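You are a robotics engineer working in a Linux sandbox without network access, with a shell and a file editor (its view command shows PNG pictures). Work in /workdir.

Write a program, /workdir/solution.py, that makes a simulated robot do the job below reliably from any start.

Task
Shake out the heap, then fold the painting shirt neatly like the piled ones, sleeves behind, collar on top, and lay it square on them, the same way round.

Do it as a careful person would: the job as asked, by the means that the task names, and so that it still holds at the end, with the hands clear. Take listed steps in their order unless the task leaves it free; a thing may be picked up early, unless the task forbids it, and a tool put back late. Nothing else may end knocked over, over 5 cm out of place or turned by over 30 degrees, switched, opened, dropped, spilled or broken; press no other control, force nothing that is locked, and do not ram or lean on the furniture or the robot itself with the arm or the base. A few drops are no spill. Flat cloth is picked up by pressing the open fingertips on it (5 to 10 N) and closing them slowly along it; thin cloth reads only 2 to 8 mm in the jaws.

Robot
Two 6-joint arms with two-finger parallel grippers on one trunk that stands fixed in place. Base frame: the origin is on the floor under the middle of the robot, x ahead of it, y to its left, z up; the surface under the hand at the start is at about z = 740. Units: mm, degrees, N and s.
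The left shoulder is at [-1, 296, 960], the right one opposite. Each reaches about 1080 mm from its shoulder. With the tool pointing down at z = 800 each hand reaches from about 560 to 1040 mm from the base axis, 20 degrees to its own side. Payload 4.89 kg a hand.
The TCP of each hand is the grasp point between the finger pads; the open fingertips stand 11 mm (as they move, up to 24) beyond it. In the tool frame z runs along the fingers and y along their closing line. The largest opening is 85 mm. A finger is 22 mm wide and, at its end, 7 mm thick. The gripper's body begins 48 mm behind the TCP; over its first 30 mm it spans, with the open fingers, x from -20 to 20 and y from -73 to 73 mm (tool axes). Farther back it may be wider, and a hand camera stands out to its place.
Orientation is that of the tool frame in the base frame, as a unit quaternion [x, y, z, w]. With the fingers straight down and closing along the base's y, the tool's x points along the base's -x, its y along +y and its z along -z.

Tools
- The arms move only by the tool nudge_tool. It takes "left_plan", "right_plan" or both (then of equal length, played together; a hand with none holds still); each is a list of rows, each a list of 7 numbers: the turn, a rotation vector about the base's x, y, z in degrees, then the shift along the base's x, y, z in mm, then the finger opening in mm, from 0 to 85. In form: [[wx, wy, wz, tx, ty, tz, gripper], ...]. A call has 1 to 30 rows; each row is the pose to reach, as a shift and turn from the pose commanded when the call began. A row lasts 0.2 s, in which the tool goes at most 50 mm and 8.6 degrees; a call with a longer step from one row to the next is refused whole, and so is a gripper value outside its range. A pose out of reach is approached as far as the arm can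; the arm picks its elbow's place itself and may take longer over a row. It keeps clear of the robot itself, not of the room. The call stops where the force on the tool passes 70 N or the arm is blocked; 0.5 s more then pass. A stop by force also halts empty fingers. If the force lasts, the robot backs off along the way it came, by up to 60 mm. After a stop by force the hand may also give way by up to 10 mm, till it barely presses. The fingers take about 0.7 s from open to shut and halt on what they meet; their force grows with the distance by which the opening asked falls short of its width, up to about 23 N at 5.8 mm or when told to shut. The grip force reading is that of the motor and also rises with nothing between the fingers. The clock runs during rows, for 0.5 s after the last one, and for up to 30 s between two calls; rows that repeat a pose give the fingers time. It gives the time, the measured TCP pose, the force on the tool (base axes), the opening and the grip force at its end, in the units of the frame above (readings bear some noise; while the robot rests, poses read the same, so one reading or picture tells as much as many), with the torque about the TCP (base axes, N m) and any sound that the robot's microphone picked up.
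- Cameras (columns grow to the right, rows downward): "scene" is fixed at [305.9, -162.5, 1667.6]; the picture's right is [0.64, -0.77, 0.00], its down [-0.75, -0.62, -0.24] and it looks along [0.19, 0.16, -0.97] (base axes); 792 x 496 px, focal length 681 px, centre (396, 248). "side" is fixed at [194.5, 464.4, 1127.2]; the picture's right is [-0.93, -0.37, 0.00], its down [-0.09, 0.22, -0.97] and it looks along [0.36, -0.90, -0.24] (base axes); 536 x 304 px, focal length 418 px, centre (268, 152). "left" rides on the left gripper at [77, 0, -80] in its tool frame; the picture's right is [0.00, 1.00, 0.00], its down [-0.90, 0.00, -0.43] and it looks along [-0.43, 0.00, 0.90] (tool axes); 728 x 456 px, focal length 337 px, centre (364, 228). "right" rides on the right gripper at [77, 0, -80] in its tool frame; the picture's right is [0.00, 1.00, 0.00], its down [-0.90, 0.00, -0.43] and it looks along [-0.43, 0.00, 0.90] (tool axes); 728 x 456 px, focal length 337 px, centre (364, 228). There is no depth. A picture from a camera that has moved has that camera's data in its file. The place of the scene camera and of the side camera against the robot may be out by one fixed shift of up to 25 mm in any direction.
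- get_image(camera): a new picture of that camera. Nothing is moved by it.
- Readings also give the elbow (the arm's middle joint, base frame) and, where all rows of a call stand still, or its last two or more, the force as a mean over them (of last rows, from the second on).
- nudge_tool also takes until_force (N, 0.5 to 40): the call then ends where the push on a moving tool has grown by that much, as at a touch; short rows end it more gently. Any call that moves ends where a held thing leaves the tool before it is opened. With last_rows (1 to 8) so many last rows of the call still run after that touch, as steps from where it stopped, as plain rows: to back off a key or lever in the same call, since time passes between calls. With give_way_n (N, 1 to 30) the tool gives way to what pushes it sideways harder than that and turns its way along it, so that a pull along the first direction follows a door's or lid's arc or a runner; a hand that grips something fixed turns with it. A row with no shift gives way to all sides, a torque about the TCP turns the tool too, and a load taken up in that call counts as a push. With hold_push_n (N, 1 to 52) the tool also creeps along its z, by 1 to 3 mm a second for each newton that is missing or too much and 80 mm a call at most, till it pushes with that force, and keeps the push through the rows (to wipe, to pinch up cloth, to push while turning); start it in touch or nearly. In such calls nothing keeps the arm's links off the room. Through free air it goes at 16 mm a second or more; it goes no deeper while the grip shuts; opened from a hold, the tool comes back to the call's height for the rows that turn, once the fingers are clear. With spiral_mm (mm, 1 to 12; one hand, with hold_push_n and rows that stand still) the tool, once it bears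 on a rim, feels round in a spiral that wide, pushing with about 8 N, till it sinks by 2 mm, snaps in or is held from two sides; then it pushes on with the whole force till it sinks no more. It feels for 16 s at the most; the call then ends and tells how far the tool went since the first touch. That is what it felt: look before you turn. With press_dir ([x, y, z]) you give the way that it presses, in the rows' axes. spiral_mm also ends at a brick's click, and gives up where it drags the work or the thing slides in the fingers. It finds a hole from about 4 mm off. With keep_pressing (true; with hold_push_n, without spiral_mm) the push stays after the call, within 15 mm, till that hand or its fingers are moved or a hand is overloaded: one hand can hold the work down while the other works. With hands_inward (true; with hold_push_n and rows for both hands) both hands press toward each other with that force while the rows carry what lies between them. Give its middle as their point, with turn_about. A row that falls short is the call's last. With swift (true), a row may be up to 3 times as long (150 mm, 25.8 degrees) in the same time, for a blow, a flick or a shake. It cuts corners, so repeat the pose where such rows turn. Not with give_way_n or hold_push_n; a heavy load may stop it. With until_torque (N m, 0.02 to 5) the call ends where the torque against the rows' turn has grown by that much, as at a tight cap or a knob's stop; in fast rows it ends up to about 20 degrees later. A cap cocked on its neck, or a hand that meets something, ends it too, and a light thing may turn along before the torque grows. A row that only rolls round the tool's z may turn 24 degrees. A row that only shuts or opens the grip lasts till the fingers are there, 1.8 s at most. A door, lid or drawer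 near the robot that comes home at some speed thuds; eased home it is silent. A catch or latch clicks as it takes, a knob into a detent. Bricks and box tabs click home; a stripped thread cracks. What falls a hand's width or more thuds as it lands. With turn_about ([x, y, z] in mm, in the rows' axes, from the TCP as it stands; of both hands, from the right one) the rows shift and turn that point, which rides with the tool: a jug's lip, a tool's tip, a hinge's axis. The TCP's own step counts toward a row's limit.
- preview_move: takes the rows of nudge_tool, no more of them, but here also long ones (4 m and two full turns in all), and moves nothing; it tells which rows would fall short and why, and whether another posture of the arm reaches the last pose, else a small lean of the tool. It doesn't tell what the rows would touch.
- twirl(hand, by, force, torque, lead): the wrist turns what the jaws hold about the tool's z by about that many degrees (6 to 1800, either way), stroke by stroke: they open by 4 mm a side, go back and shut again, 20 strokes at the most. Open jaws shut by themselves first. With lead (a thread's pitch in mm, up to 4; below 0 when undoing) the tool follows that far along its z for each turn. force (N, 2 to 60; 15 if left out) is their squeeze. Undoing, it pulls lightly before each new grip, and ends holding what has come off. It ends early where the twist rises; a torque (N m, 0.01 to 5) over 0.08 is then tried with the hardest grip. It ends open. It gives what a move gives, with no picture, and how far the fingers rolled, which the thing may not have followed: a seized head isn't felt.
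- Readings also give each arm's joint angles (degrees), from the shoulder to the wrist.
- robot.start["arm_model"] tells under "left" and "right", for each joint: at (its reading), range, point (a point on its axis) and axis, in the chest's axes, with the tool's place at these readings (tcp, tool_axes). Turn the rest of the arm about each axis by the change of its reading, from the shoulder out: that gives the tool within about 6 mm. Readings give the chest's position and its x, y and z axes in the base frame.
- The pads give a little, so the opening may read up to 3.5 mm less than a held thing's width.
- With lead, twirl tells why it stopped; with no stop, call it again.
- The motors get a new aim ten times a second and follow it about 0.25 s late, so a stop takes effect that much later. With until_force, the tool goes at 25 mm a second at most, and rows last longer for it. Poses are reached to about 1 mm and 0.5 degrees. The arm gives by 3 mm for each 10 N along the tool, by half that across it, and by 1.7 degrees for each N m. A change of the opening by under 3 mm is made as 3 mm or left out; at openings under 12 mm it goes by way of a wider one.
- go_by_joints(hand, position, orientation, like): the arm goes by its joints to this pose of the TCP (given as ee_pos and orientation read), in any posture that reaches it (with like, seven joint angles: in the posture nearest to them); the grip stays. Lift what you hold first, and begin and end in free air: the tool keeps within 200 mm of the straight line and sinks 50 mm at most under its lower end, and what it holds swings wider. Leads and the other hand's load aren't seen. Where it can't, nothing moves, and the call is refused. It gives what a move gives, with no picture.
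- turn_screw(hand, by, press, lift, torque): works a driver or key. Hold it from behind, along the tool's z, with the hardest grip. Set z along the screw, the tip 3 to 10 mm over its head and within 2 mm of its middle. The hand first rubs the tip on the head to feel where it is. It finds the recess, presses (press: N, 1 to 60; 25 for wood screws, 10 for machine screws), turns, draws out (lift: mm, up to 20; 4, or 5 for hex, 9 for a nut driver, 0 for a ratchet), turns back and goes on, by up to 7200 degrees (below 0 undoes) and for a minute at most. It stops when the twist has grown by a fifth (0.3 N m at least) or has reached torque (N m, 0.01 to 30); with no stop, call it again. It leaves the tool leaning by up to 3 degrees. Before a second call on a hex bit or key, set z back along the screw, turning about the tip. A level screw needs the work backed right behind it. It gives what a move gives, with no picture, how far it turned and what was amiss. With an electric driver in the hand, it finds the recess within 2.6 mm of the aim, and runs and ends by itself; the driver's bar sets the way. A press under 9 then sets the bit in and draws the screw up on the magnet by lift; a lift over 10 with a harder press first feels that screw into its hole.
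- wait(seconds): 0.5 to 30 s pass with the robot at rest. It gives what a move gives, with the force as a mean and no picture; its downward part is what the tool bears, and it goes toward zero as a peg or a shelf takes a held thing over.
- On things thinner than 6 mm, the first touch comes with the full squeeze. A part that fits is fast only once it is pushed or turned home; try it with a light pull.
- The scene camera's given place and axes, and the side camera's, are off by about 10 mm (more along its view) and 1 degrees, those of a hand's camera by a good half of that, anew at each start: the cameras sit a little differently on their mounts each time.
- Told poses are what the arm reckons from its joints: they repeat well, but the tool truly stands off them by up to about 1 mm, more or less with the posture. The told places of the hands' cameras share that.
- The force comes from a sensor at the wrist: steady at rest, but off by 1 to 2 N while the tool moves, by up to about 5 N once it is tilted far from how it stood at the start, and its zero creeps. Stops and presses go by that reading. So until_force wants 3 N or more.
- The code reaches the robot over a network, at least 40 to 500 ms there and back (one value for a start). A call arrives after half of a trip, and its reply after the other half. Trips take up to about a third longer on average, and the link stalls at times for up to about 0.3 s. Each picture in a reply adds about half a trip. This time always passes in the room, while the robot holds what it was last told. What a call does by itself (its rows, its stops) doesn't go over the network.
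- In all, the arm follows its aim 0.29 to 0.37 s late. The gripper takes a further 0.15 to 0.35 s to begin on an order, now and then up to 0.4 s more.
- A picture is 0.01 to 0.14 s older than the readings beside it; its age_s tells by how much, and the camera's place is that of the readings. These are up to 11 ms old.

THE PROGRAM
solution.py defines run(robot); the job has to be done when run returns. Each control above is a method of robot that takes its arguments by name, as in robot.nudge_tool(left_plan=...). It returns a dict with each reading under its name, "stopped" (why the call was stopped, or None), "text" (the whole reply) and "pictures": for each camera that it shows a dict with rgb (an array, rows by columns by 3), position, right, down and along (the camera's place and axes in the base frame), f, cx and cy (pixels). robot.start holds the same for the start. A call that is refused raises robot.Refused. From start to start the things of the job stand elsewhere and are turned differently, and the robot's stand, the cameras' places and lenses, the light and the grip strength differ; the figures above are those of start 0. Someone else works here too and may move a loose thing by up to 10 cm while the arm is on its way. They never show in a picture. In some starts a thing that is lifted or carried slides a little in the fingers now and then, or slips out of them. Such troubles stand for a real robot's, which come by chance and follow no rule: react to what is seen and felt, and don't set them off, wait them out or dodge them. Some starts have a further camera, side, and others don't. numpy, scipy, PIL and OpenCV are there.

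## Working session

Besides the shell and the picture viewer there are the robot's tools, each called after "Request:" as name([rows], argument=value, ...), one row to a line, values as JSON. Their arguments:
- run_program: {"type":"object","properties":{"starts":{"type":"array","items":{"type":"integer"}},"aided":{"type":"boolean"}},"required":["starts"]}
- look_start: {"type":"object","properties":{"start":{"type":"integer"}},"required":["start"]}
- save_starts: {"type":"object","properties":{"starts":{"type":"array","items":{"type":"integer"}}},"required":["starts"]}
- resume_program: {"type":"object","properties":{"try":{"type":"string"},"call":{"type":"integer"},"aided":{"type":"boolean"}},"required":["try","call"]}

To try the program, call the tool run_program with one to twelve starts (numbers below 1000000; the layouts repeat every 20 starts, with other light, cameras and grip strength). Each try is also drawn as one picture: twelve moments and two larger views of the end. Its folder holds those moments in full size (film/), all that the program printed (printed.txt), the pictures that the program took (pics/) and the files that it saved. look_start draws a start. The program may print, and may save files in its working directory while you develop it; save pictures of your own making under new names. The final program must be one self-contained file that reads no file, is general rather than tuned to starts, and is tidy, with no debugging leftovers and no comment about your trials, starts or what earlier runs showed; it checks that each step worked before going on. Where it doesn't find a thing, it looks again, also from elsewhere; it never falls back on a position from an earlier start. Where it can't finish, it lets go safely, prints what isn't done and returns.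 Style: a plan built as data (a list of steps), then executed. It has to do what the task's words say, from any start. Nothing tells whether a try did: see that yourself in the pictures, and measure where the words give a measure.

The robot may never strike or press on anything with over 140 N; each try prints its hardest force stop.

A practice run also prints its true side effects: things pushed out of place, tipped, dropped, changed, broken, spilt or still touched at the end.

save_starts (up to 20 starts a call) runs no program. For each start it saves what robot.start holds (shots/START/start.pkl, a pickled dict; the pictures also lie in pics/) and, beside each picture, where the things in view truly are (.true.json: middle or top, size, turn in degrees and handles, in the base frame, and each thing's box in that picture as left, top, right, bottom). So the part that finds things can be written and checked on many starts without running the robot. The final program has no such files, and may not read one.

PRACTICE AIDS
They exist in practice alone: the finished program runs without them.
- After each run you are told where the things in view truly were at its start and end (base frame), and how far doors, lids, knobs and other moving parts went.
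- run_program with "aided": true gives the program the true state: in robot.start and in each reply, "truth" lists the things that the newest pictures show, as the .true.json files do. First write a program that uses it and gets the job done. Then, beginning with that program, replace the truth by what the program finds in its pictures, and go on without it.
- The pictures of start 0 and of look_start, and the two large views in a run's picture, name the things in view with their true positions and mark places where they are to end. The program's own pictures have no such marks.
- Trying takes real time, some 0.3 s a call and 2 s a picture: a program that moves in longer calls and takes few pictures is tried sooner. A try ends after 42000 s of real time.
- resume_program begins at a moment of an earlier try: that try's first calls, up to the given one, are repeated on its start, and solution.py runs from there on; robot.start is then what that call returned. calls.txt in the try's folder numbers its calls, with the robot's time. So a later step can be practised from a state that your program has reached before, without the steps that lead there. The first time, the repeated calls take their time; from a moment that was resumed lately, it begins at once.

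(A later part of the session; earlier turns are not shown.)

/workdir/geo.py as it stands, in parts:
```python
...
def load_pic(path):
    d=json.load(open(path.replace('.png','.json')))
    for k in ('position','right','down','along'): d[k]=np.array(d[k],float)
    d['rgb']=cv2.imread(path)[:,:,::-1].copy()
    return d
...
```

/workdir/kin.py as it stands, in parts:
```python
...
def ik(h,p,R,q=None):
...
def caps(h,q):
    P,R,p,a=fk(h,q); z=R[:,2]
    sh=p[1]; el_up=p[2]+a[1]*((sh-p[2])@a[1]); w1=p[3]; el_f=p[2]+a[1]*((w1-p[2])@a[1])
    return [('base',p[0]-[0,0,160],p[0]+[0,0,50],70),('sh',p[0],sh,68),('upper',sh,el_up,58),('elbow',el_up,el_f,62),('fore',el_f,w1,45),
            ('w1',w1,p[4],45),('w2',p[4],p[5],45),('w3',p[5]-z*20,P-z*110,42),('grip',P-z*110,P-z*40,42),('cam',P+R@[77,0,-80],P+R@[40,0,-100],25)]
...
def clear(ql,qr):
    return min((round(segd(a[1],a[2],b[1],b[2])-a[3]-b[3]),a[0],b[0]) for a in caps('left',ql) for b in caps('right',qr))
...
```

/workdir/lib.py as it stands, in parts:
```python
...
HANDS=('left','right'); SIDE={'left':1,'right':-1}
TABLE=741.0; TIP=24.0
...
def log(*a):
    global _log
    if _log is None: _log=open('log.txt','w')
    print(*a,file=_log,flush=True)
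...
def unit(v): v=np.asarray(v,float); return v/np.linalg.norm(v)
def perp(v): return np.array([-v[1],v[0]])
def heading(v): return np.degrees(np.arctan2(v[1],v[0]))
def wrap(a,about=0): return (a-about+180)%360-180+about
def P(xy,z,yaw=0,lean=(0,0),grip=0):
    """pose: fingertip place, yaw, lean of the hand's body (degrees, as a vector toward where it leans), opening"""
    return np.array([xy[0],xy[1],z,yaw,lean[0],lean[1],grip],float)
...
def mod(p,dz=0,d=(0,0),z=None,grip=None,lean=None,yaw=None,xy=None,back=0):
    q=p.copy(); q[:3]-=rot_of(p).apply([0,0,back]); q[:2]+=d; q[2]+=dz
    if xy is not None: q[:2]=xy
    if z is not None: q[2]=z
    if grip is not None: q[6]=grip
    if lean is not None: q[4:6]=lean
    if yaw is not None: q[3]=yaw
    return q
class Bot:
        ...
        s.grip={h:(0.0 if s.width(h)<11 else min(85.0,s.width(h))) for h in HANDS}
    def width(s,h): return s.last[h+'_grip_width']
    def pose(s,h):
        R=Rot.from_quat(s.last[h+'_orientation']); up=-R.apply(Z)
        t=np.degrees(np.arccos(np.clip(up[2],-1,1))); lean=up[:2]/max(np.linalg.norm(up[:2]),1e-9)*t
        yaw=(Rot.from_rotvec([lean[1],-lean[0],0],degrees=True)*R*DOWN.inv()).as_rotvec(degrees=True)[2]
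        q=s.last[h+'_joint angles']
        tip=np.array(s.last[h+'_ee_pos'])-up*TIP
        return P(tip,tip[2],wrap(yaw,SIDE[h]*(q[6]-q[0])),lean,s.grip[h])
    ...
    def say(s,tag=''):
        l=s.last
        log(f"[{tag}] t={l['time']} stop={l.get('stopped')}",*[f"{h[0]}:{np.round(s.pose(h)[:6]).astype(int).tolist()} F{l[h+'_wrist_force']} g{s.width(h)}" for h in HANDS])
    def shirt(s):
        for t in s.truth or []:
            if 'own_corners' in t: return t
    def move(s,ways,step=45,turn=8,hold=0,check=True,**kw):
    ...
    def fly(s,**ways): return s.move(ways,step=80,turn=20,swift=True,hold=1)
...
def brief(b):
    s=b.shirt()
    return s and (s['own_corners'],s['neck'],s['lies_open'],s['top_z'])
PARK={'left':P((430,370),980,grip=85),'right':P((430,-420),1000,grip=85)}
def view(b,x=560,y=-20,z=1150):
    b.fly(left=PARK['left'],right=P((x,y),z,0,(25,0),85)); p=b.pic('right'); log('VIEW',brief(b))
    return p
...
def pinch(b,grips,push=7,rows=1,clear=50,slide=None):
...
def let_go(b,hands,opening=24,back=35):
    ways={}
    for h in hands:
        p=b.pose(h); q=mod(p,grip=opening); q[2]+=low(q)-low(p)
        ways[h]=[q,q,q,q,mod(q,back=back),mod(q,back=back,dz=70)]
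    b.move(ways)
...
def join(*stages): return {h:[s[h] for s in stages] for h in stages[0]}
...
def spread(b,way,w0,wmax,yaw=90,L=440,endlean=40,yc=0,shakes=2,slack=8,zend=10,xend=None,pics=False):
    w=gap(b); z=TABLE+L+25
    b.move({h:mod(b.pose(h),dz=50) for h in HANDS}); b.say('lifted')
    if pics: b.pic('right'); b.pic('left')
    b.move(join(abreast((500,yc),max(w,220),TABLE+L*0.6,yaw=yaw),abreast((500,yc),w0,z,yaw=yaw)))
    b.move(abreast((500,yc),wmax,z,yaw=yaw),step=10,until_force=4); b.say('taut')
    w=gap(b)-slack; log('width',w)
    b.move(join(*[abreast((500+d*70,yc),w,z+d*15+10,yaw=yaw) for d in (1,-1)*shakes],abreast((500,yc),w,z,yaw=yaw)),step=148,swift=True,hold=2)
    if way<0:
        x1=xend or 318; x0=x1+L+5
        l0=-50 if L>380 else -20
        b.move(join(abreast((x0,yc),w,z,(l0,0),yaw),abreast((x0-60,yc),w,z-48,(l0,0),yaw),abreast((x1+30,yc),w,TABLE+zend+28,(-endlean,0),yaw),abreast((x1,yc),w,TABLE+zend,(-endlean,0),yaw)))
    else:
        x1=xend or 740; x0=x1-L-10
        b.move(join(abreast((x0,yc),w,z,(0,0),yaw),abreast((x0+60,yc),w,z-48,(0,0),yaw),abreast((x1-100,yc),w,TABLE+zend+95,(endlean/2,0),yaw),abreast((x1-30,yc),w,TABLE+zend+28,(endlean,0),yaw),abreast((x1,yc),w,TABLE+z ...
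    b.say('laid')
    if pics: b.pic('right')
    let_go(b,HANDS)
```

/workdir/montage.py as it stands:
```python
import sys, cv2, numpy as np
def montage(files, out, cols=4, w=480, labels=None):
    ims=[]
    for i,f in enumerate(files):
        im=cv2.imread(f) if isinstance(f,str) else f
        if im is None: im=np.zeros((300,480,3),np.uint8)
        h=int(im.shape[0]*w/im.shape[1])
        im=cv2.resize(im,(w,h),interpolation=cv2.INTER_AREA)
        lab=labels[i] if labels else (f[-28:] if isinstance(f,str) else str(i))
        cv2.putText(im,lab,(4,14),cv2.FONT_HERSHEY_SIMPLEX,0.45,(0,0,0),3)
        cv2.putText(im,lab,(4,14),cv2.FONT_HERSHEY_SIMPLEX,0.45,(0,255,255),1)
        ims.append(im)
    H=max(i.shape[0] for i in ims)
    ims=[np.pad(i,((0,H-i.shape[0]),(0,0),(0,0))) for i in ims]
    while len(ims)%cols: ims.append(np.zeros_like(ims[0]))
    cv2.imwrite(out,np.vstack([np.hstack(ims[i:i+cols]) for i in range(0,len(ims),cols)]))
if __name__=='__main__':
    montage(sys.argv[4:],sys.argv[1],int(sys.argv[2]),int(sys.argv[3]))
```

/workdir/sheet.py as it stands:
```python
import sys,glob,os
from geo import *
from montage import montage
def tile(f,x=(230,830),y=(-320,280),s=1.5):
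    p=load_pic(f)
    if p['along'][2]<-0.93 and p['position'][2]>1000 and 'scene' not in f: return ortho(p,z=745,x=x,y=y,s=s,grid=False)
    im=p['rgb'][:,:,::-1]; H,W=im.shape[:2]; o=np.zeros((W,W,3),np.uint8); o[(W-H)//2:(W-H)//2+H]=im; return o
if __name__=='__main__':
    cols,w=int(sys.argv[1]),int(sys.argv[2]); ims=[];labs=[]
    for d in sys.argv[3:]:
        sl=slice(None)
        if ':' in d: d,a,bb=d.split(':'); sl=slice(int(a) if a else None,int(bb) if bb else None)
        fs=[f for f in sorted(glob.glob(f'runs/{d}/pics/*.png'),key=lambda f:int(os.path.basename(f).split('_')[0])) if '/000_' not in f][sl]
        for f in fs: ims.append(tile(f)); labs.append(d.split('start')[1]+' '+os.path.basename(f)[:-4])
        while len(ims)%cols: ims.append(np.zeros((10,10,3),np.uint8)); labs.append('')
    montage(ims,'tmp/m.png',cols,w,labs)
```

View /workdir/runs/012_start1/film.png

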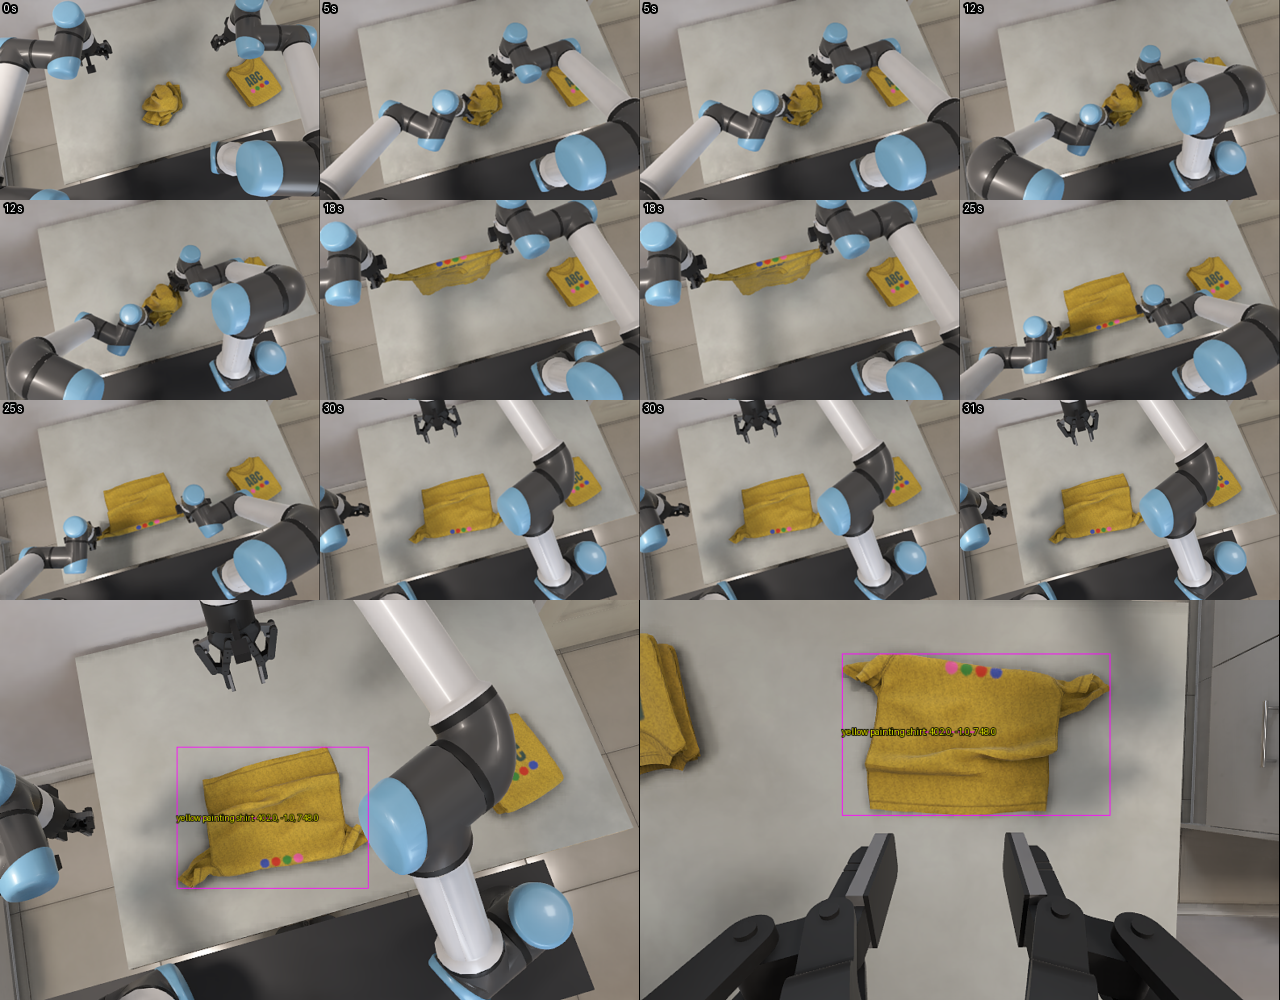

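```bash
cd /workdir; for d in runs/012_start{0,1,5,11} runs/010_start{0,1}; do echo $d $(stat -c %y $d/solution.py | cut -c12-19) $(ls -tr $d/pics/*.png | while read f; do stat -c %y $f | cut -c12-19; done | tr '\n' ' ') log $(stat -c %y $d/log.txt | cut -c12-19) film $(stat -c %y $d/film.png | cut -c12-19); done
grep -h -o '"name": "washing tub", "centre": [^]]*]' shots/*/pics/*.true.json | sort | uniq -c
python3 sheet.py 7 260 012_start0 012_start5 012_start11
```

```text
runs/012_start0 21:04:55 00:00:00 00:00:00 00:00:00 00:00:00 00:00:00 00:00:00 00:00:00 00:00:00 00:00:00 log 21:22:12 film 00:00:00
runs/012_start1 21:05:24 00:00:00 00:00:00 00:00:00 00:00:00 00:00:00 00:00:00 log 21:17:09 film 00:00:00
runs/012_start5 21:05:25 00:00:00 00:00:00 00:00:00 00:00:00 00:00:00 00:00:00 00:00:00 00:00:00 00:00:00 00:00:00 00:00:00 00:00:00 00:00:00 log 21:29:12 film 00:00:00
runs/012_start11 21:05:25 00:00:00 00:00:00 00:00:00 00:00:00 00:00:00 00:00:00 00:00:00 00:00:00 00:00:00 00:00:00 00:00:00 00:00:00 00:00:00 log 21:31:32 film 00:00:00
runs/010_start0 19:11:40 00:00:00 00:00:00 00:00:00 00:00:00 00:00:00 log 19:20:24 film 00:00:00
runs/010_start1 19:11:41 00:00:00 00:00:00 00:00:00 00:00:00 00:00:00 log 19:22:59 film 00:00:00
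```

View /workdir/tmp/m.png

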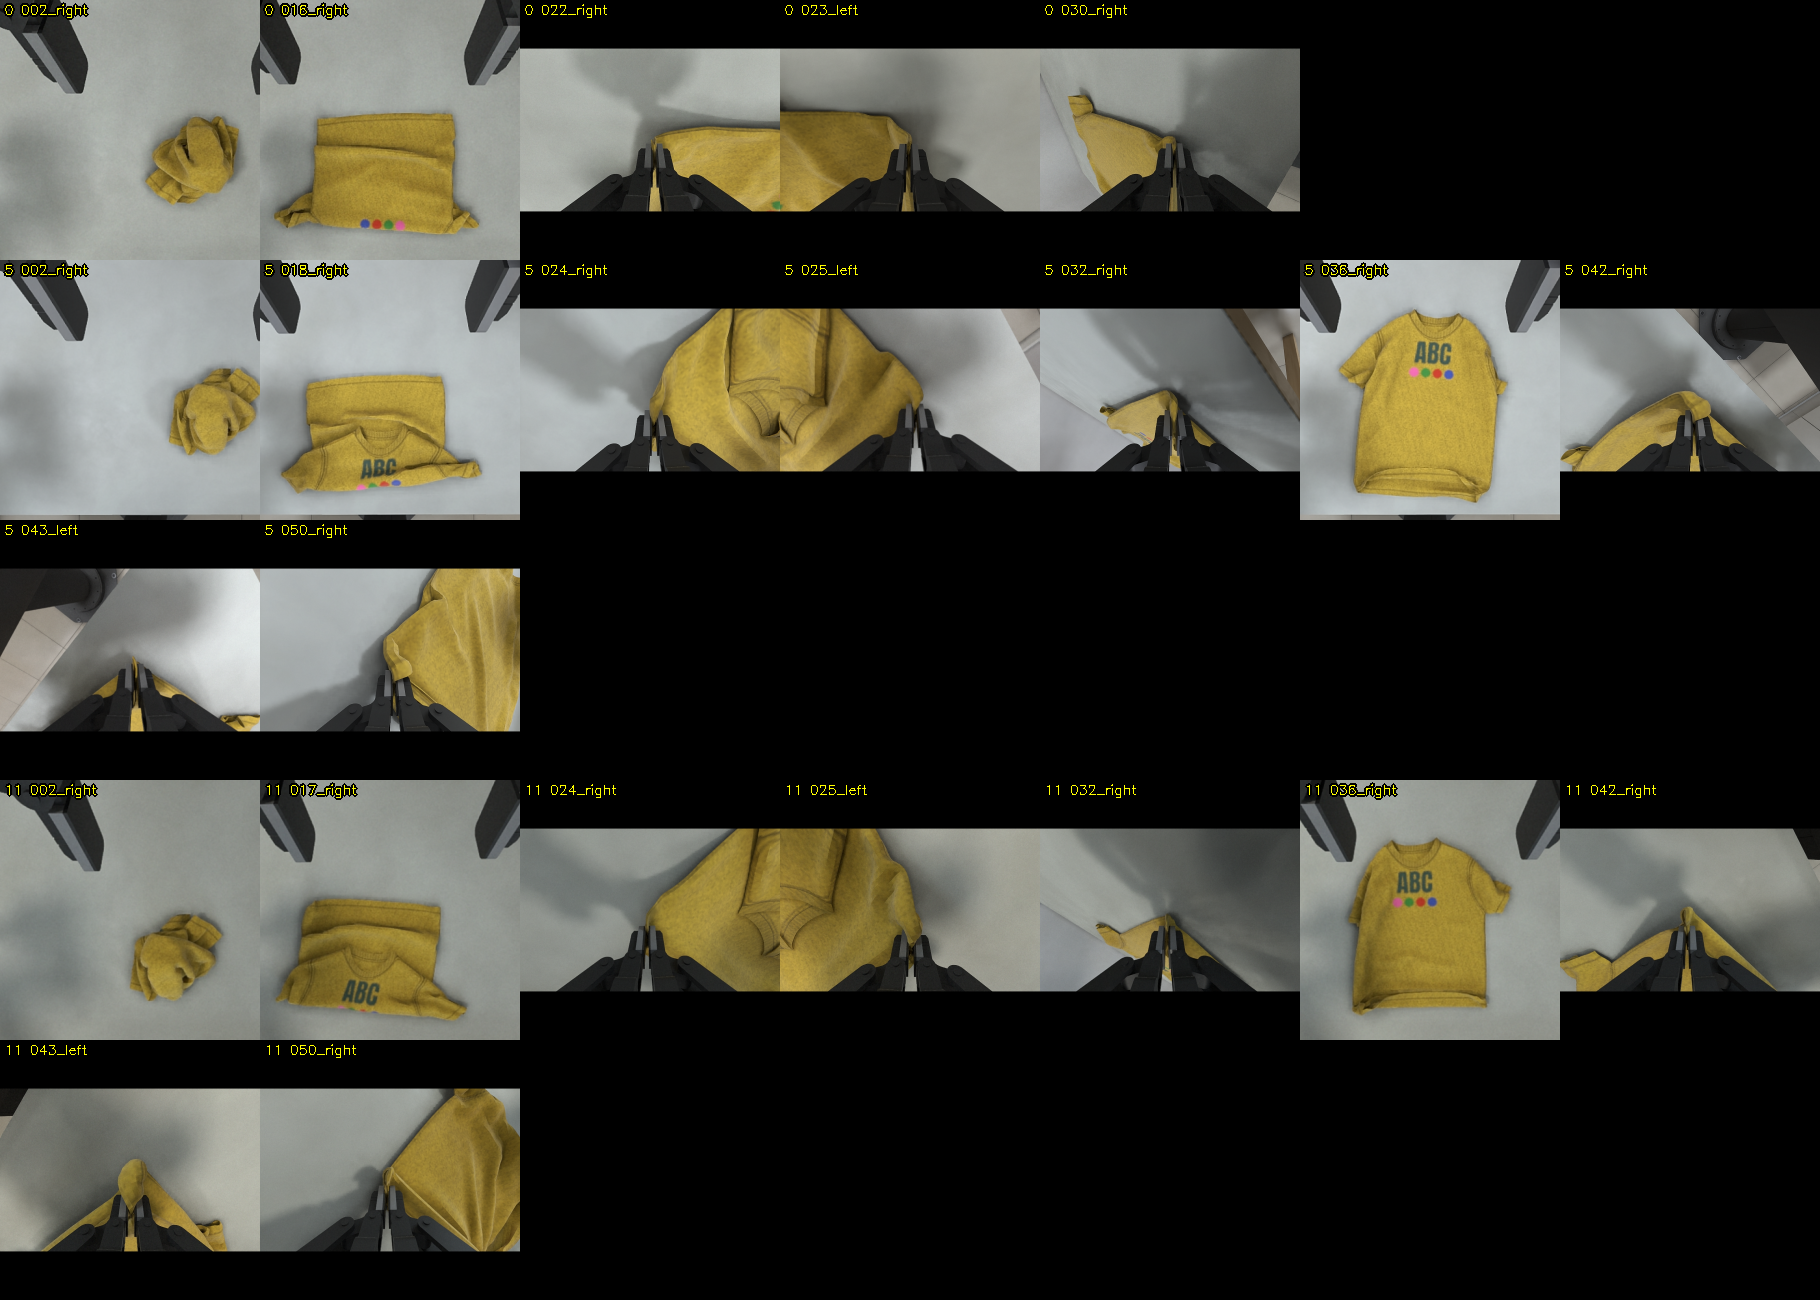

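View /workdir/runs/012_start0/film.png

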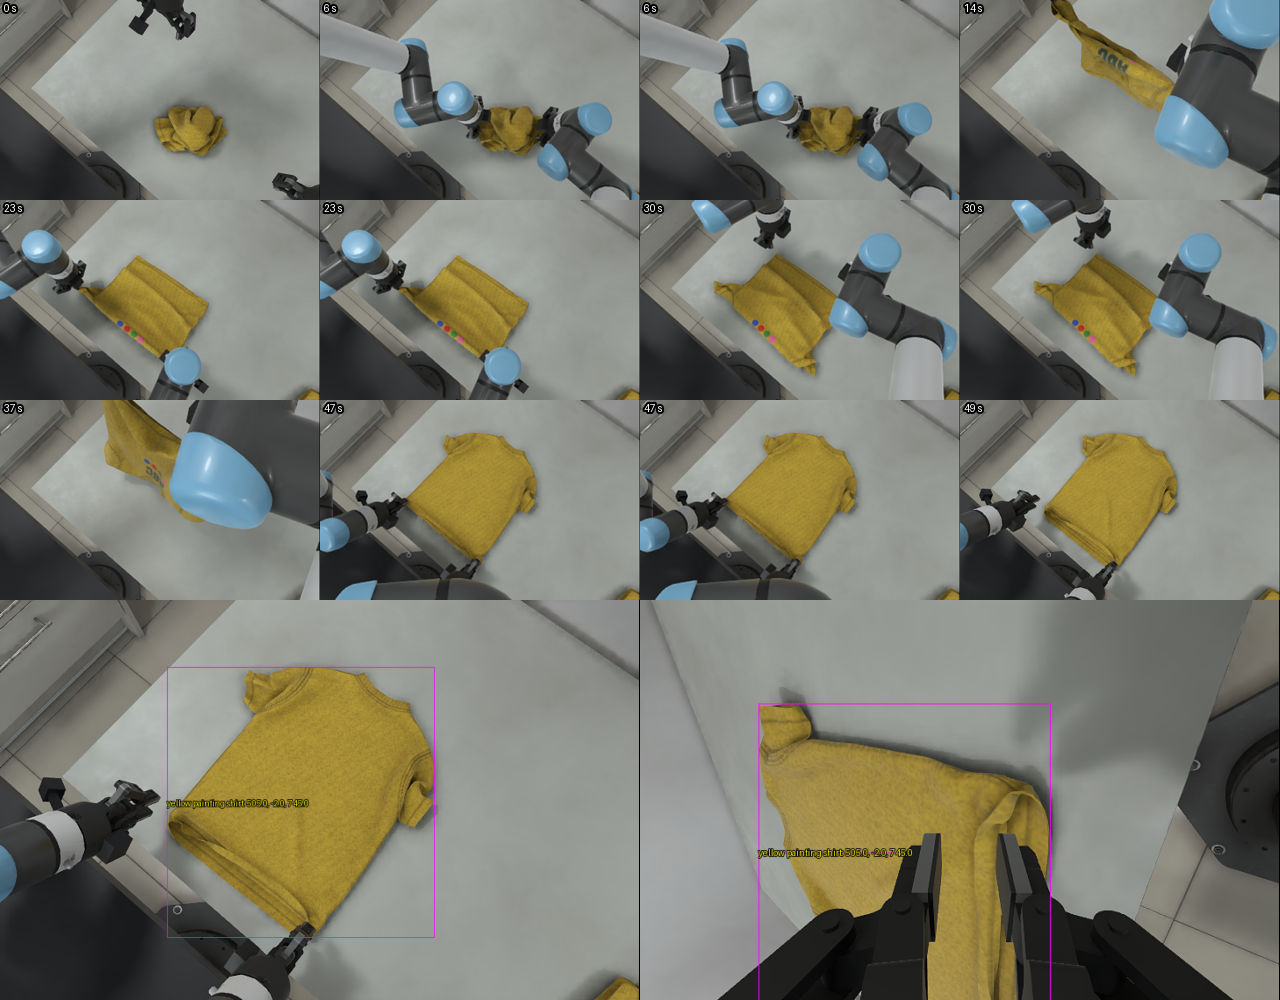

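```bash
cd /workdir; cat runs/012_start1/calls.txt; cat > mock.py <<'EOF'
import numpy as np, pickle, sys, os, traceback
from scipy.spatial.transform import Rotation as Rot
import kin
class Refused(Exception): pass
def obstacles(h,q):
    out=[]
    for n,a,b,r in kin.caps(h,q)[2:]:
        pts=a+(b-a)*np.linspace(0,1,9)[:,None]; x,z=pts[:,0],pts[:,2]
        shelf=np.hypot(np.maximum(694-x,0),np.maximum(np.maximum(1334-z,z-1500),0))
        d=((758-x)*147+(1334-z)*225)/np.hypot(147,225)
        out+=[(round(shelf.min()-r),'shelf',n),(round(d[x>700].min()-r) if (x>700).any() else 999,'bracket',n),(round(983-x.max()-r),'wall',n)]
        if n in('cam','grip','w3','w2','w1'):
            low=z-r<860
            if low.any(): out.append((round(x[low].min()-r-150),'plate',n))
            if n!='grip': out.append((round(z.min()-r-740)+10,'table',n))
    return min(out)
class Mock:
    Refused=Refused
    def __init__(s,n=1,states=(),verbose=False):
        s.start=pickle.load(open(f'/workdir/shots/{n}/start.pkl','rb')); s.states=list(states); s.t=0; s.n=0; s.verbose=verbose
        s.q={h:np.array([s.start[h+'_joint angles'][i] for i in kin.IDX],float) for h in('left','right')}
        s.p={h:np.array(s.start[h+'_ee_pos'],float) for h in s.q}; s.R={h:Rot.from_quat(s.start[h+'_orientation']) for h in s.q}; s.g={h:85. for h in s.q}
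        s.truth=None
    def reply(s,stopped=None):
        d={'time':round(s.t,1),'stopped':stopped,'text':'','pictures':{},'truth':s.truth}
        for h in s.q:
            q=list(s.q[h]); d.update({h+'_ee_pos':s.p[h].tolist(),h+'_orientation':s.R[h].as_quat().tolist(),h+'_wrist_force':[0,0,0],h+'_grip_width':max(s.g[h],3.5),h+'_joint angles':q[:2]+[0]+q[2:]})
        return d
    def nudge_tool(s,left_plan=None,right_plan=None,swift=False,until_force=None,hold_push_n=None,**kw):
        s.n+=1; plans={h:p for h,p in(('left',left_plan),('right',right_plan)) if p}
        N=len(next(iter(plans.values()))); assert N<=30 and all(len(p)==N for p in plans.values())
        k=3 if swift else 1; p0=dict(s.p); R0=dict(s.R); worst={}
        def note(key,v,info):
            if key not in worst or v<worst[key][0]: worst[key]=(round(v),info)
        for i in range(N if not until_force else max(1,N//2)):
            for h,pl in plans.items():
                p=p0[h]+pl[i][3:6]; R=Rot.from_rotvec(pl[i][:3],degrees=True)*R0[h]
                if np.linalg.norm(p-s.p[h])>50*k+.01 or np.degrees((R*s.R[h].inv()).magnitude())>8.6*k+.01: raise Refused(f'call {s.n} row {i} too long')
                s.p[h],s.R[h],s.g[h]=p,R,pl[i][6]
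                s.q[h],e=kin.ik(h,p,R,s.q[h]); at=np.round(p).astype(int).tolist()
                note(h+' reach',20-e*5,at); note(h+' elbow',(158-s.q[h][2])*8,at); note(h+' straight',(s.q[h][2]-15)*2,at); note(h+' roll',175-abs(s.q[h][5])+10,at)
                o=obstacles(h,s.q[h]); note(h+' room',o[0],(o[1:],at))
            c=kin.clear(s.q['left'],s.q['right']); note('arms',c[0],(c[1:],i))
        s.t+=.2*N+.7+(2.5 if hold_push_n else 0)
        bad={k:v for k,v in worst.items() if v[0]<15}
        if bad:
            where=[f'{f.name}:{f.lineno}' for f in traceback.extract_stack()[:-1] if 'solution' in f.filename and f.name not in('move','go','fly')]
            print(f'call {s.n}',*where,bad)
        return s.reply('force' if until_force else None)
    def wait(s,seconds): s.t+=seconds; return s.reply()
    def get_image(s,camera):
        d=s.reply(); d['pictures']={camera:s.start['pictures'][camera]}; return d
def shirt(oc,neck):
    oc=[[*p,742] for p in oc]; return [{'own_corners':oc,'neck':[*neck,742],'centre':np.mean(oc+[[*neck,742]],0).tolist(),'lies_open':1,'top_z':750,'name':'shirt'}]
def flat(way,c=(530,0)):
    # way=+1: collar far
    f=lambda u,v:(c[0]+way*(220-u),c[1]+v)
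    return shirt([f(440,157),f(440,-157),f(105,238),f(105,-238)],f(15,0))
def dry(states,V=0,n=1,init=None):
    os.chdir('/workdir/tmp'); g={}
    exec(compile(open('/workdir/solution.py').read(),'solution.py','exec'),g)
    m=Mock(n); states=list(states); g['pick']=lambda *a:V
    old=g['Bot'].pic
    def pic(b,cam,*a,**k):
        r=old(b,cam,*a,**k)
        if traceback.extract_stack()[-2].name=='view' and states: b.truth=states.pop(0)
        return r
    g['Bot'].pic=pic
    g['run'](m); print('V',V,'time',round(m.t),'calls',m.n)
EOF
python3 - <<'EOF'
import re
s=open('/workdir/lib.py').read()
s=s.replace("""def view(b,x=560,y=-20,z=1150):
    b.fly(left=PARK['left'],right=P((x,y),z,0,(25,0),85))""","""def pick(name='count'):
    import fcntl
    with open('/workdir/tmp/'+name,'r+') as f:
        fcntl.flock(f,fcntl.LOCK_EX); l=f.read().split(); f.seek(0); f.truncate(); f.write(' '.join(l[1:]))
    log('VARIANT',l[0]); print('variant',l[0]); return int(l[0])
def view(b,x=450,y=0,z=1170,lean=0):
    b.fly(left=PARK['left'],right=P((x,y),z,0,(lean,0),85))""")
s=s.replace("""        ways[h]=[q,q,q,q,mod(q,back=back),mod(q,back=back,dz=70)]""","""        ways[h]=[q,q,q,mod(q,back=back*.5,dz=20),mod(q,back=back*.5,dz=90,lean=q[4:6]*.5)]""")
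s=s.replace("x1=xend or 740;","x1=xend or 720;")
open('/workdir/lib.py','w').write(s)
s=open('/workdir/sheet.py').read()
s=s.replace("p['along'][2]<-0.93","p['along'][2]<-0.88").replace("x=(230,830),y=(-320,280)","x=(230,830),y=(-300,300)").replace("labs.append(d.split('start')[1]+","labs.append(d.replace('start','')+")
open('/workdir/sheet.py','w').write(s)
EOF
cat > exp.py <<'EOF'
def hem_grips(b,V):
    s=b.shirt(); oc=np.array(s['own_corners'])[:2,:2]; L,R=sorted(oc,key=lambda p:-p[1]); l=unit(L-R); a=perp(l)
    if a@((L+R)/2-np.array(s['centre'][:2]))<0: a=-a
    th=wrap(heading(l)-90)
    op,inset,ln,yaw,side,sl=[(40,0,0,90,14,0),(30,-22,35,90,14,30),(40,9,35,0,10,0),(40,4,0,0,10,0)][V]
    g={h:P(c-a*inset-l*SIDE[h]*side,TABLE,th-SIDE[h]*yaw,a*ln,op) for h,c in (('left',L),('right',R))}
    return g,a,yaw,({h:-a*sl for h in HANDS} if sl else None)
def run(robot):
    b=Bot(robot); V=pick()
    try:
        view(b)
        g,a,yaw,sl=hem_grips(b,V)
        b.fly(**{h:mod(p,z=860) for h,p in g.items()})
        pinch(b,g,slide=sl)
        way=-1 if a[0]>0 else 1
        spread(b,way,260,340,yaw=yaw,endlean=33 if (yaw==0 and way<0) else 38,pics=True,L=425,shakes=1,xend=325)
        view(b)
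    except Trouble as e: print('trouble',e); log('trouble',e)
EOF
cat lib.py exp.py > solution.py; python3 -c "
from mock import *
for V in range(4): dry([shirt([(565,-170),(562,139),(345,231),(323,-202)],(431,-2)),flat(1)],V)
"; echo 0 1 2 3 > tmp/count
```

```text
1 2.0 s nudge_tool
2 2.1 s get_image
3 5.5 s nudge_tool
4 8.2 s nudge_tool
5 11.5 s nudge_tool
6 12.7 s nudge_tool
7 15.5 s nudge_tool
8 18.2 s nudge_tool
9 20.4 s nudge_tool
10 24.6 s nudge_tool
11 27.4 s nudge_tool
12 29.6 s nudge_tool
13 29.8 s get_image
14 30.8 s nudge_tool
call 9 run:158 spread:136 {'left room': (-66, (('plate', 'w2'), [310, 142, 770])), 'right room': (-66, (('plate', 'w2'), [310, -142, 770]))}
call 10 run:158 spread:142 let_go:120 {'left room': (-35, (('plate', 'w2'), [310, 142, 777])), 'right room': (-35, (('plate', 'w2'), [310, -142, 777]))}
V 0 time 26 calls 11
call 9 run:158 spread:136 {'left room': (-66, (('plate', 'w2'), [310, 142, 770])), 'right room': (-66, (('plate', 'w2'), [310, -142, 770]))}
call 10 run:158 spread:142 let_go:120 {'left room': (-35, (('plate', 'w2'), [310, 142, 777])), 'right room': (-35, (('plate', 'w2'), [310, -142, 777]))}
V 1 time 27 calls 11
call 9 run:158 spread:136 {'left room': (-7, (('plate', 'w2'), [312, 146, 771])), 'right room': (-7, (('plate', 'w2'), [312, -146, 771]))}
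call 10 run:158 spread:142 let_go:120 {'left room': (-7, (('plate', 'w2'), [312, 146, 771])), 'right room': (-7, (('plate', 'w2'), [312, -146, 771]))}
V 2 time 25 calls 11
call 9 run:158 spread:136 {'left room': (-7, (('plate', 'w2'), [312, 146, 771])), 'right room': (-7, (('plate', 'w2'), [312, -146, 771]))}
call 10 run:158 spread:142 let_go:120 {'left room': (-7, (('plate', 'w2'), [312, 146, 771])), 'right room': (-7, (('plate', 'w2'), [312, -146, 771]))}
V 3 time 25 calls 11
```

```bash
cd /workdir; sed -i 's/low=z-r<860/low=z-r<805/' mock.py
```

```text
(no output)
```

Request:
resume_program(try="runs/012_start1", call=11, aided=true)

```text
start 1: the program ran to its end; ended at 55 s after 16 calls; force stops 0; side effects: none; picture: runs/013_start1/film.png
truly, at the start (base frame, mm): yellow painting shirt middle [417.0, -129.0, 772.0], its own corners (two of the hem, then the upper outer ends) [[496.0, -124.0, 741.0], [424.0, -133.0, 741.0], [368.0, -31.0, 741.0], [472.0, -206.0, 741.0]], the middle of its top edge [333.0, -107.0, 745.0], 20% lying open; folded painting shirt middle [409.0, -575.0, 771.0], turned -74.0 degrees; folded painting shirt middle [419.0, -563.0, 750.0], turned -77.0 degrees
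truly, at the end (base frame, mm): yellow painting shirt middle [530.0, 6.0, 747.0], its own corners (two of the hem, then the upper outer ends) [[310.0, -123.0, 767.0], [324.0, 175.0, 752.0], [595.0, 168.0, 747.0], [578.0, -160.0, 756.0]], the middle of its top edge [741.0, 7.0, 744.0], 82% lying open
variant 0
```

Request:
resume_program(try="runs/012_start1", call=11, aided=true)

```text
start 1: the program ran to its end; ended at 60 s after 16 calls; force stops 0; side effects: none; picture: runs/014_start1/film.png
truly, at the start (base frame, mm): yellow painting shirt middle [417.0, -129.0, 772.0], its own corners (two of the hem, then the upper outer ends) [[496.0, -124.0, 741.0], [424.0, -133.0, 741.0], [368.0, -31.0, 741.0], [472.0, -206.0, 741.0]], the middle of its top edge [333.0, -107.0, 745.0], 20% lying open; folded painting shirt middle [409.0, -575.0, 771.0], turned -74.0 degrees; folded painting shirt middle [419.0, -563.0, 750.0], turned -77.0 degrees
truly, at the end (base frame, mm): yellow painting shirt middle [536.0, 19.0, 745.0], its own corners (two of the hem, then the upper outer ends) [[311.0, -103.0, 742.0], [326.0, 190.0, 751.0], [606.0, 213.0, 749.0], [607.0, -184.0, 753.0]], the middle of its top edge [743.0, 15.0, 742.0], 88% lying open
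variant 1
```

Request:
resume_program(try="runs/012_start1", call=11, aided=true)

```text
start 1: the program ran to its end; ended at 55 s after 16 calls; force stops 0; side effects: none; picture: runs/015_start1/film.png
truly, at the start (base frame, mm): yellow painting shirt middle [417.0, -129.0, 772.0], its own corners (two of the hem, then the upper outer ends) [[496.0, -124.0, 741.0], [424.0, -133.0, 741.0], [368.0, -31.0, 741.0], [472.0, -206.0, 741.0]], the middle of its top edge [333.0, -107.0, 745.0], 20% lying open; folded painting shirt middle [409.0, -575.0, 771.0], turned -74.0 degrees; folded painting shirt middle [419.0, -563.0, 750.0], turned -77.0 degrees
truly, at the end (base frame, mm): yellow painting shirt middle [533.0, 0.0, 746.0], its own corners (two of the hem, then the upper outer ends) [[320.0, -158.0, 757.0], [321.0, 137.0, 762.0], [583.0, 183.0, 748.0], [615.0, -185.0, 757.0]], the middle of its top edge [740.0, 14.0, 743.0], 86% lying open
variant 2
```

Request:
resume_program(try="runs/012_start1", call=11, aided=true)

```text
start 1: the program ran to its end; ended at 55 s after 16 calls; force stops 0; side effects: none; picture: runs/016_start1/film.png
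truly, at the start (base frame, mm): yellow painting shirt middle [417.0, -129.0, 772.0], its own corners (two of the hem, then the upper outer ends) [[496.0, -124.0, 741.0], [424.0, -133.0, 741.0], [368.0, -31.0, 741.0], [472.0, -206.0, 741.0]], the middle of its top edge [333.0, -107.0, 745.0], 20% lying open; folded painting shirt middle [409.0, -575.0, 771.0], turned -74.0 degrees; folded painting shirt middle [419.0, -563.0, 750.0], turned -77.0 degrees
truly, at the end (base frame, mm): yellow painting shirt middle [499.0, 2.0, 745.0], its own corners (two of the hem, then the upper outer ends) [[321.0, -140.0, 761.0], [331.0, 146.0, 760.0], [560.0, 210.0, 747.0], [577.0, -189.0, 748.0]], the middle of its top edge [704.0, 6.0, 743.0], 84% lying open
variant 3
```

```bash
cd /workdir; for d in runs/01[3-6]_*; do echo $d $(stat -c %y $d/solution.py | cut -c12-19) log $(stat -c %y $d/log.txt | cut -c12-19); cut -c1-200 $d/log.txt | grep -v taut; done; python3 sheet.py 5 360 013_start1 014_start1 015_start1 016_start1
```

```text
runs/013_start1 21:40:59 log 21:52:02
VARIANT 0
VIEW ([[565.0, -170.0, 742.0], [562.0, 139.0, 742.0], [345.0, 231.0, 750.0], [323.0, -202.0, 754.0]], [431.0, -2.0, 742.0], 0.61, 779.0)
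[pinched] t=35.8 stop=None l:[562, 125, 743, -89, 0, 0] F[-1.5, 0.3, 7.4] g2.0 r:[566, -156, 742, 90, 0, 0] F[-1.5, -0.4, 6.9] g2.0
[lifted] t=37.0 stop=None l:[562, 125, 789, -89, 0, 0] F[0.0, -0.3, -0.1] g2.0 r:[565, -156, 790, 90, 0, 0] F[-0.2, 0.1, -0.1] g2.0
width 315.2659858445841
[laid] t=49.7 stop=None l:[325, 158, 752, -90, -38, 0] F[-0.3, -2.2, 0.1] g2.0 r:[325, -158, 752, 90, -38, 0] F[-0.4, 0.7, -0.1] g2.0
VIEW ([[310.0, -123.0, 767.0], [324.0, 175.0, 752.0], [595.0, 168.0, 747.0], [578.0, -160.0, 756.0]], [741.0, 7.0, 744.0], 0.82, 770.0)
runs/014_start1 21:52:32 log 21:59:17
VARIANT 1
VIEW ([[565.0, -170.0, 742.0], [562.0, 139.0, 742.0], [345.0, 231.0, 750.0], [323.0, -202.0, 754.0]], [431.0, -2.0, 742.0], 0.61, 779.0)
[pinched] t=39.1 stop=None l:[555, 125, 744, -89, 35, 0] F[-0.8, -0.2, 7.4] g1.6 r:[557, -156, 745, 91, 35, 0] F[-0.3, 1.5, 7.0] g1.6
[lifted] t=41.1 stop=None l:[555, 124, 791, -89, 35, 0] F[0.0, -0.3, -0.5] g1.6 r:[557, -156, 793, 91, 35, 1] F[-0.2, 1.4, 0.9] g1.6
width 329.0646246386973
[laid] t=54.5 stop=None l:[325, 165, 752, -90, -38, 0] F[-0.5, -2.0, 0.6] g1.6 r:[325, -165, 752, 90, -38, 0] F[0.0, 0.5, -0.3] g1.6
VIEW ([[311.0, -103.0, 742.0], [326.0, 190.0, 751.0], [606.0, 213.0, 749.0], [607.0, -184.0, 753.0]], [743.0, 15.0, 742.0], 0.88, 771.0)
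runs/015_start1 21:59:44 log 22:04:10
VARIANT 2
VIEW ([[565.0, -170.0, 742.0], [562.0, 139.0, 742.0], [345.0, 231.0, 750.0], [323.0, -202.0, 754.0]], [431.0, -2.0, 742.0], 0.61, 779.0)
[pinched] t=35.9 stop=None l:[553, 129, 747, 1, 35, 1] F[-1.9, 0.0, 9.3] g2.0 r:[556, -160, 748, 0, 35, 0] F[0.2, 1.5, 5.9] g1.6
[lifted] t=37.1 stop=None l:[554, 129, 794, 1, 35, 1] F[0.0, -0.7, -0.4] g2.0 r:[556, -160, 796, 0, 35, 0] F[0.1, 1.8, 0.9] g1.6
width 322.90924802690887
[laid] t=49.9 stop=None l:[325, 162, 751, 0, -33, 0] F[0.0, -2.2, 0.2] g2.0 r:[325, -162, 752, 0, -33, 0] F[-0.1, 0.9, -0.6] g1.6
VIEW ([[320.0, -158.0, 757.0], [321.0, 137.0, 762.0], [583.0, 183.0, 748.0], [615.0, -185.0, 757.0]], [740.0, 14.0, 743.0], 0.86, 770.0)
runs/016_start1 22:04:37 log 22:08:54
VARIANT 3
VIEW ([[565.0, -170.0, 742.0], [562.0, 139.0, 742.0], [345.0, 231.0, 750.0], [323.0, -202.0, 754.0]], [431.0, -2.0, 742.0], 0.61, 779.0)
[pinched] t=35.9 stop=None l:[558, 129, 743, 1, 0, 0] F[0.3, -2.5, 6.1] g3.2 r:[561, -159, 742, 0, 0, 0] F[-0.4, 2.4, 7.2] g3.2
[lifted] t=37.0 stop=None l:[558, 129, 789, 1, 0, 0] F[-0.2, -1.9, 0.1] g2.8 r:[561, -160, 789, 0, 0, 0] F[0.1, 1.8, 0.0] g2.8
width 292.50434310041453
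[laid] t=49.3 stop=None l:[325, 147, 752, 0, -33, 0] F[0.4, -1.6, 1.7] g2.8 r:[325, -146, 752, 0, -33, -1] F[0.7, 1.1, 1.4] g2.8
VIEW ([[321.0, -140.0, 761.0], [331.0, 146.0, 760.0], [560.0, 210.0, 747.0], [577.0, -189.0, 748.0]], [704.0, 6.0, 743.0], 0.84, 769.0)
```

View /workdir/tmp/m.png

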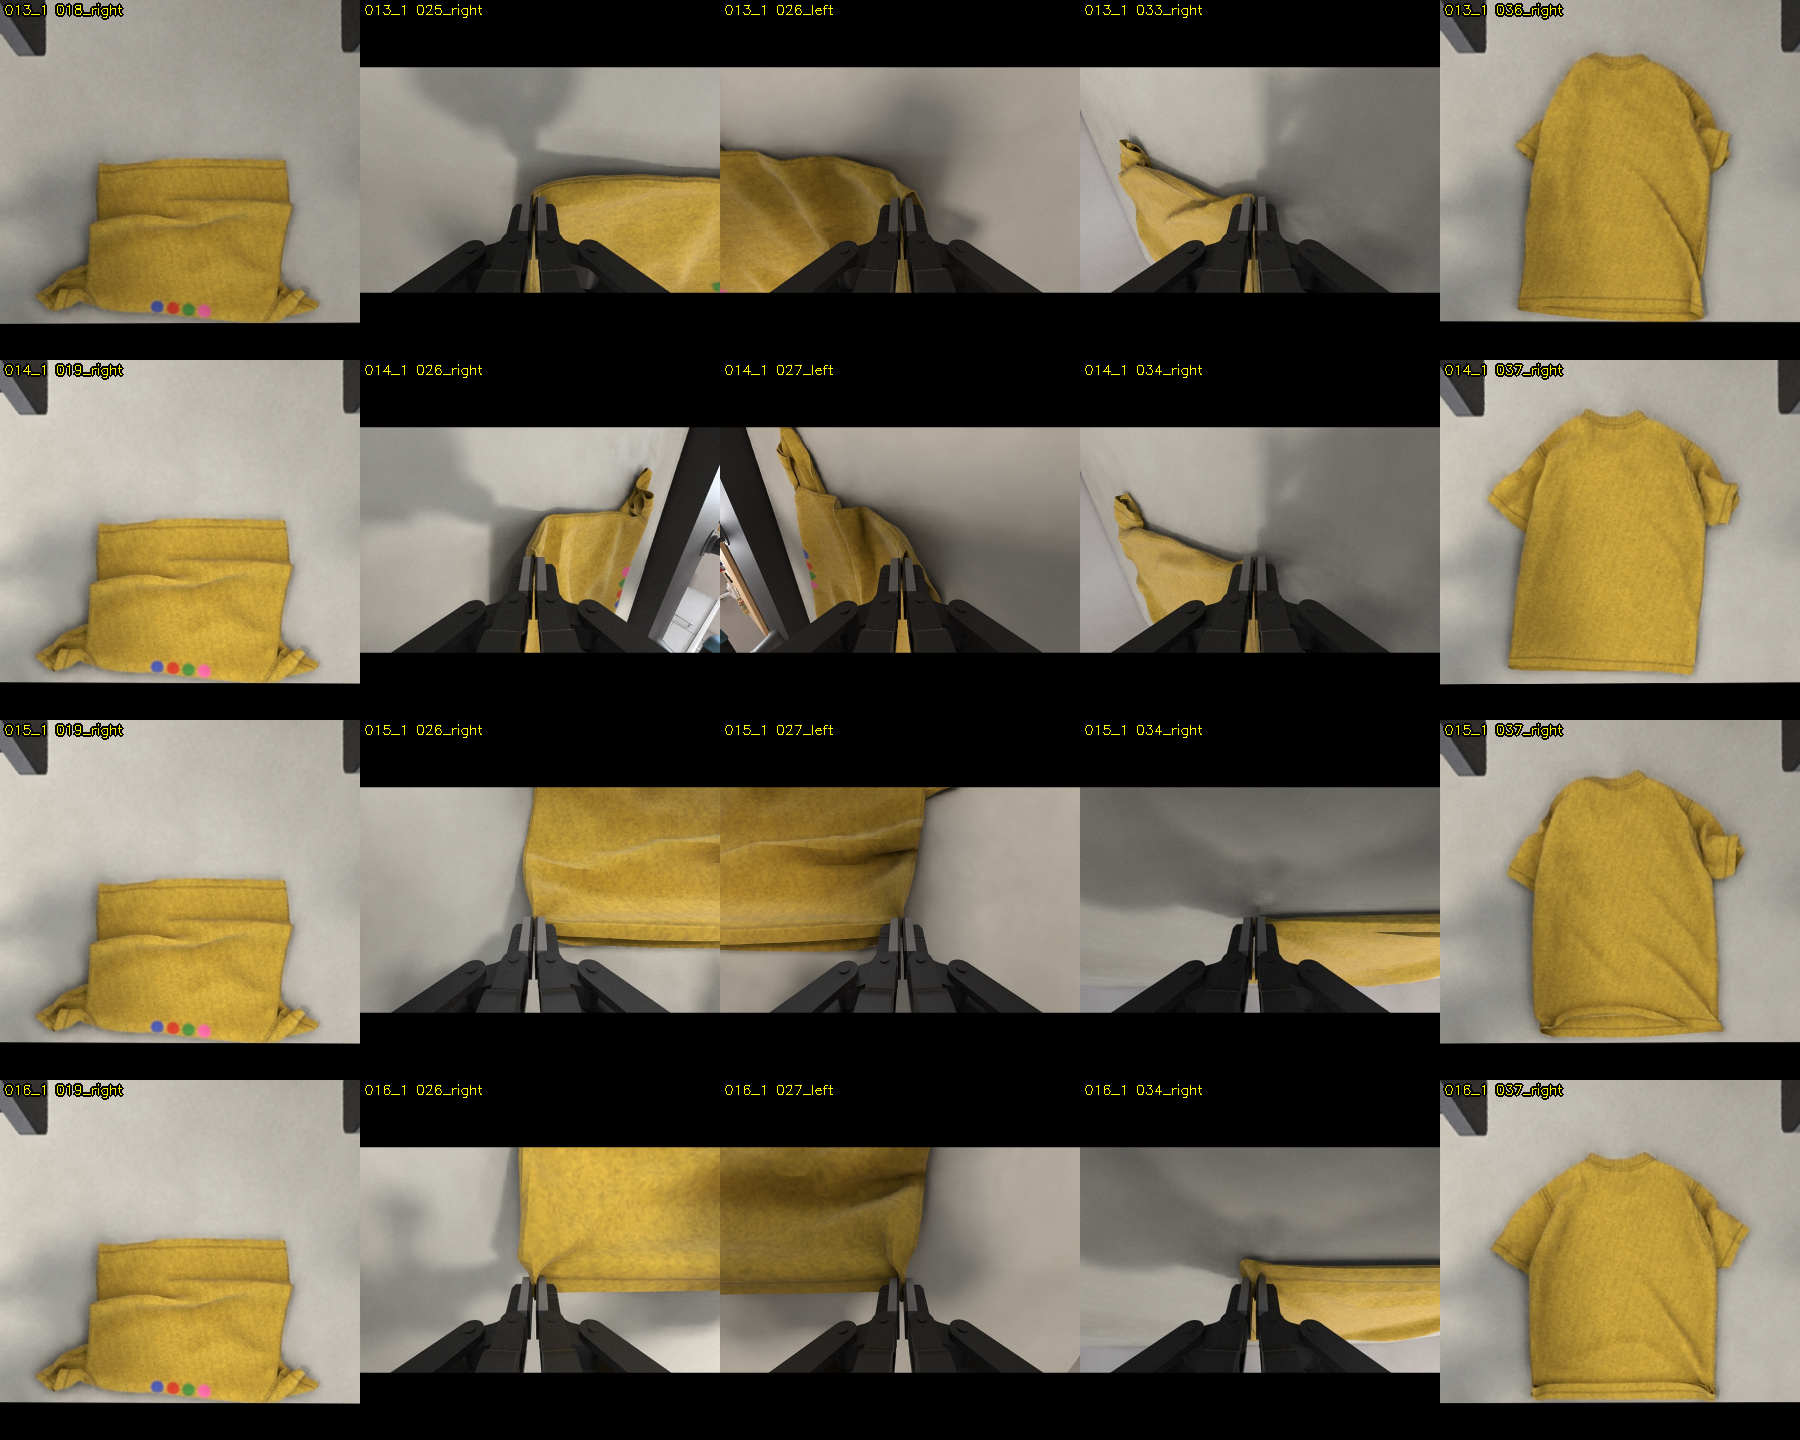

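```bash
cd /workdir; python3 - <<'EOF'
from geo import *
import glob
ims=[]
for f in ['runs/014_start1/pics/037_right.png','runs/012_start7/pics/002_right.png','runs/012_start4/pics/002_right.png','shots/9/pics/000_right.png']:
    p=load_pic(f); im=p['rgb'][:,:,::-1].copy(); print(f,im.shape,p['f'],p['cx'],p['cy'],p['right'],p['position'])
    for a in np.arange(-1,1.01,.2): cv2.line(im,(int(p['cx']+a*p['f']),0),(int(p['cx']+a*p['f']),999),(255,0,0),1)
    for a in np.arange(-.6,.61,.2): cv2.line(im,(0,int(p['cy']+a*p['f'])),(999,int(p['cy']+a*p['f'])),(255,0,0),1)
    ims.append(cv2.resize(im,(728,456)))
cv2.imwrite('tmp/m.png',np.vstack([np.hstack(ims[:2]),np.hstack(ims[2:])]))
print([round(load_pic(f)['f']) for f in sorted(glob.glob('shots/*/pics/000_right.png'))],{load_pic(f)['rgb'].shape for f in glob.glob('shots/*/pics/000_right.png')})
EOF
```

```text
runs/014_start1/pics/037_right.png (456, 728, 3) 337.4 364.0 228.0 [-0.0047  1.      0.0051] [ 3.7280e+02 -2.0000e-01  1.2729e+03]
runs/012_start7/pics/002_right.png (456, 728, 3) 337.4 364.0 228.0 [ 0.0034  1.     -0.0017] [ 513.8 -129.6 1277. ]
runs/012_start4/pics/002_right.png (456, 728, 3) 337.4 364.0 228.0 [ 0.0034  1.     -0.0057] [ 514.1 -130.2 1276.9]
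shots/9/pics/000_right.png (456, 728, 3) 337.4 364.0 228.0 [-0.      1.      0.0019] [ 413.  -454.6 1119.9]
[337, 337, 337, 337, 337, 337, 337, 337, 337, 337, 337, 337, 337, 337, 337, 337, 337, 337, 337, 337] {(456, 728, 3)}
```

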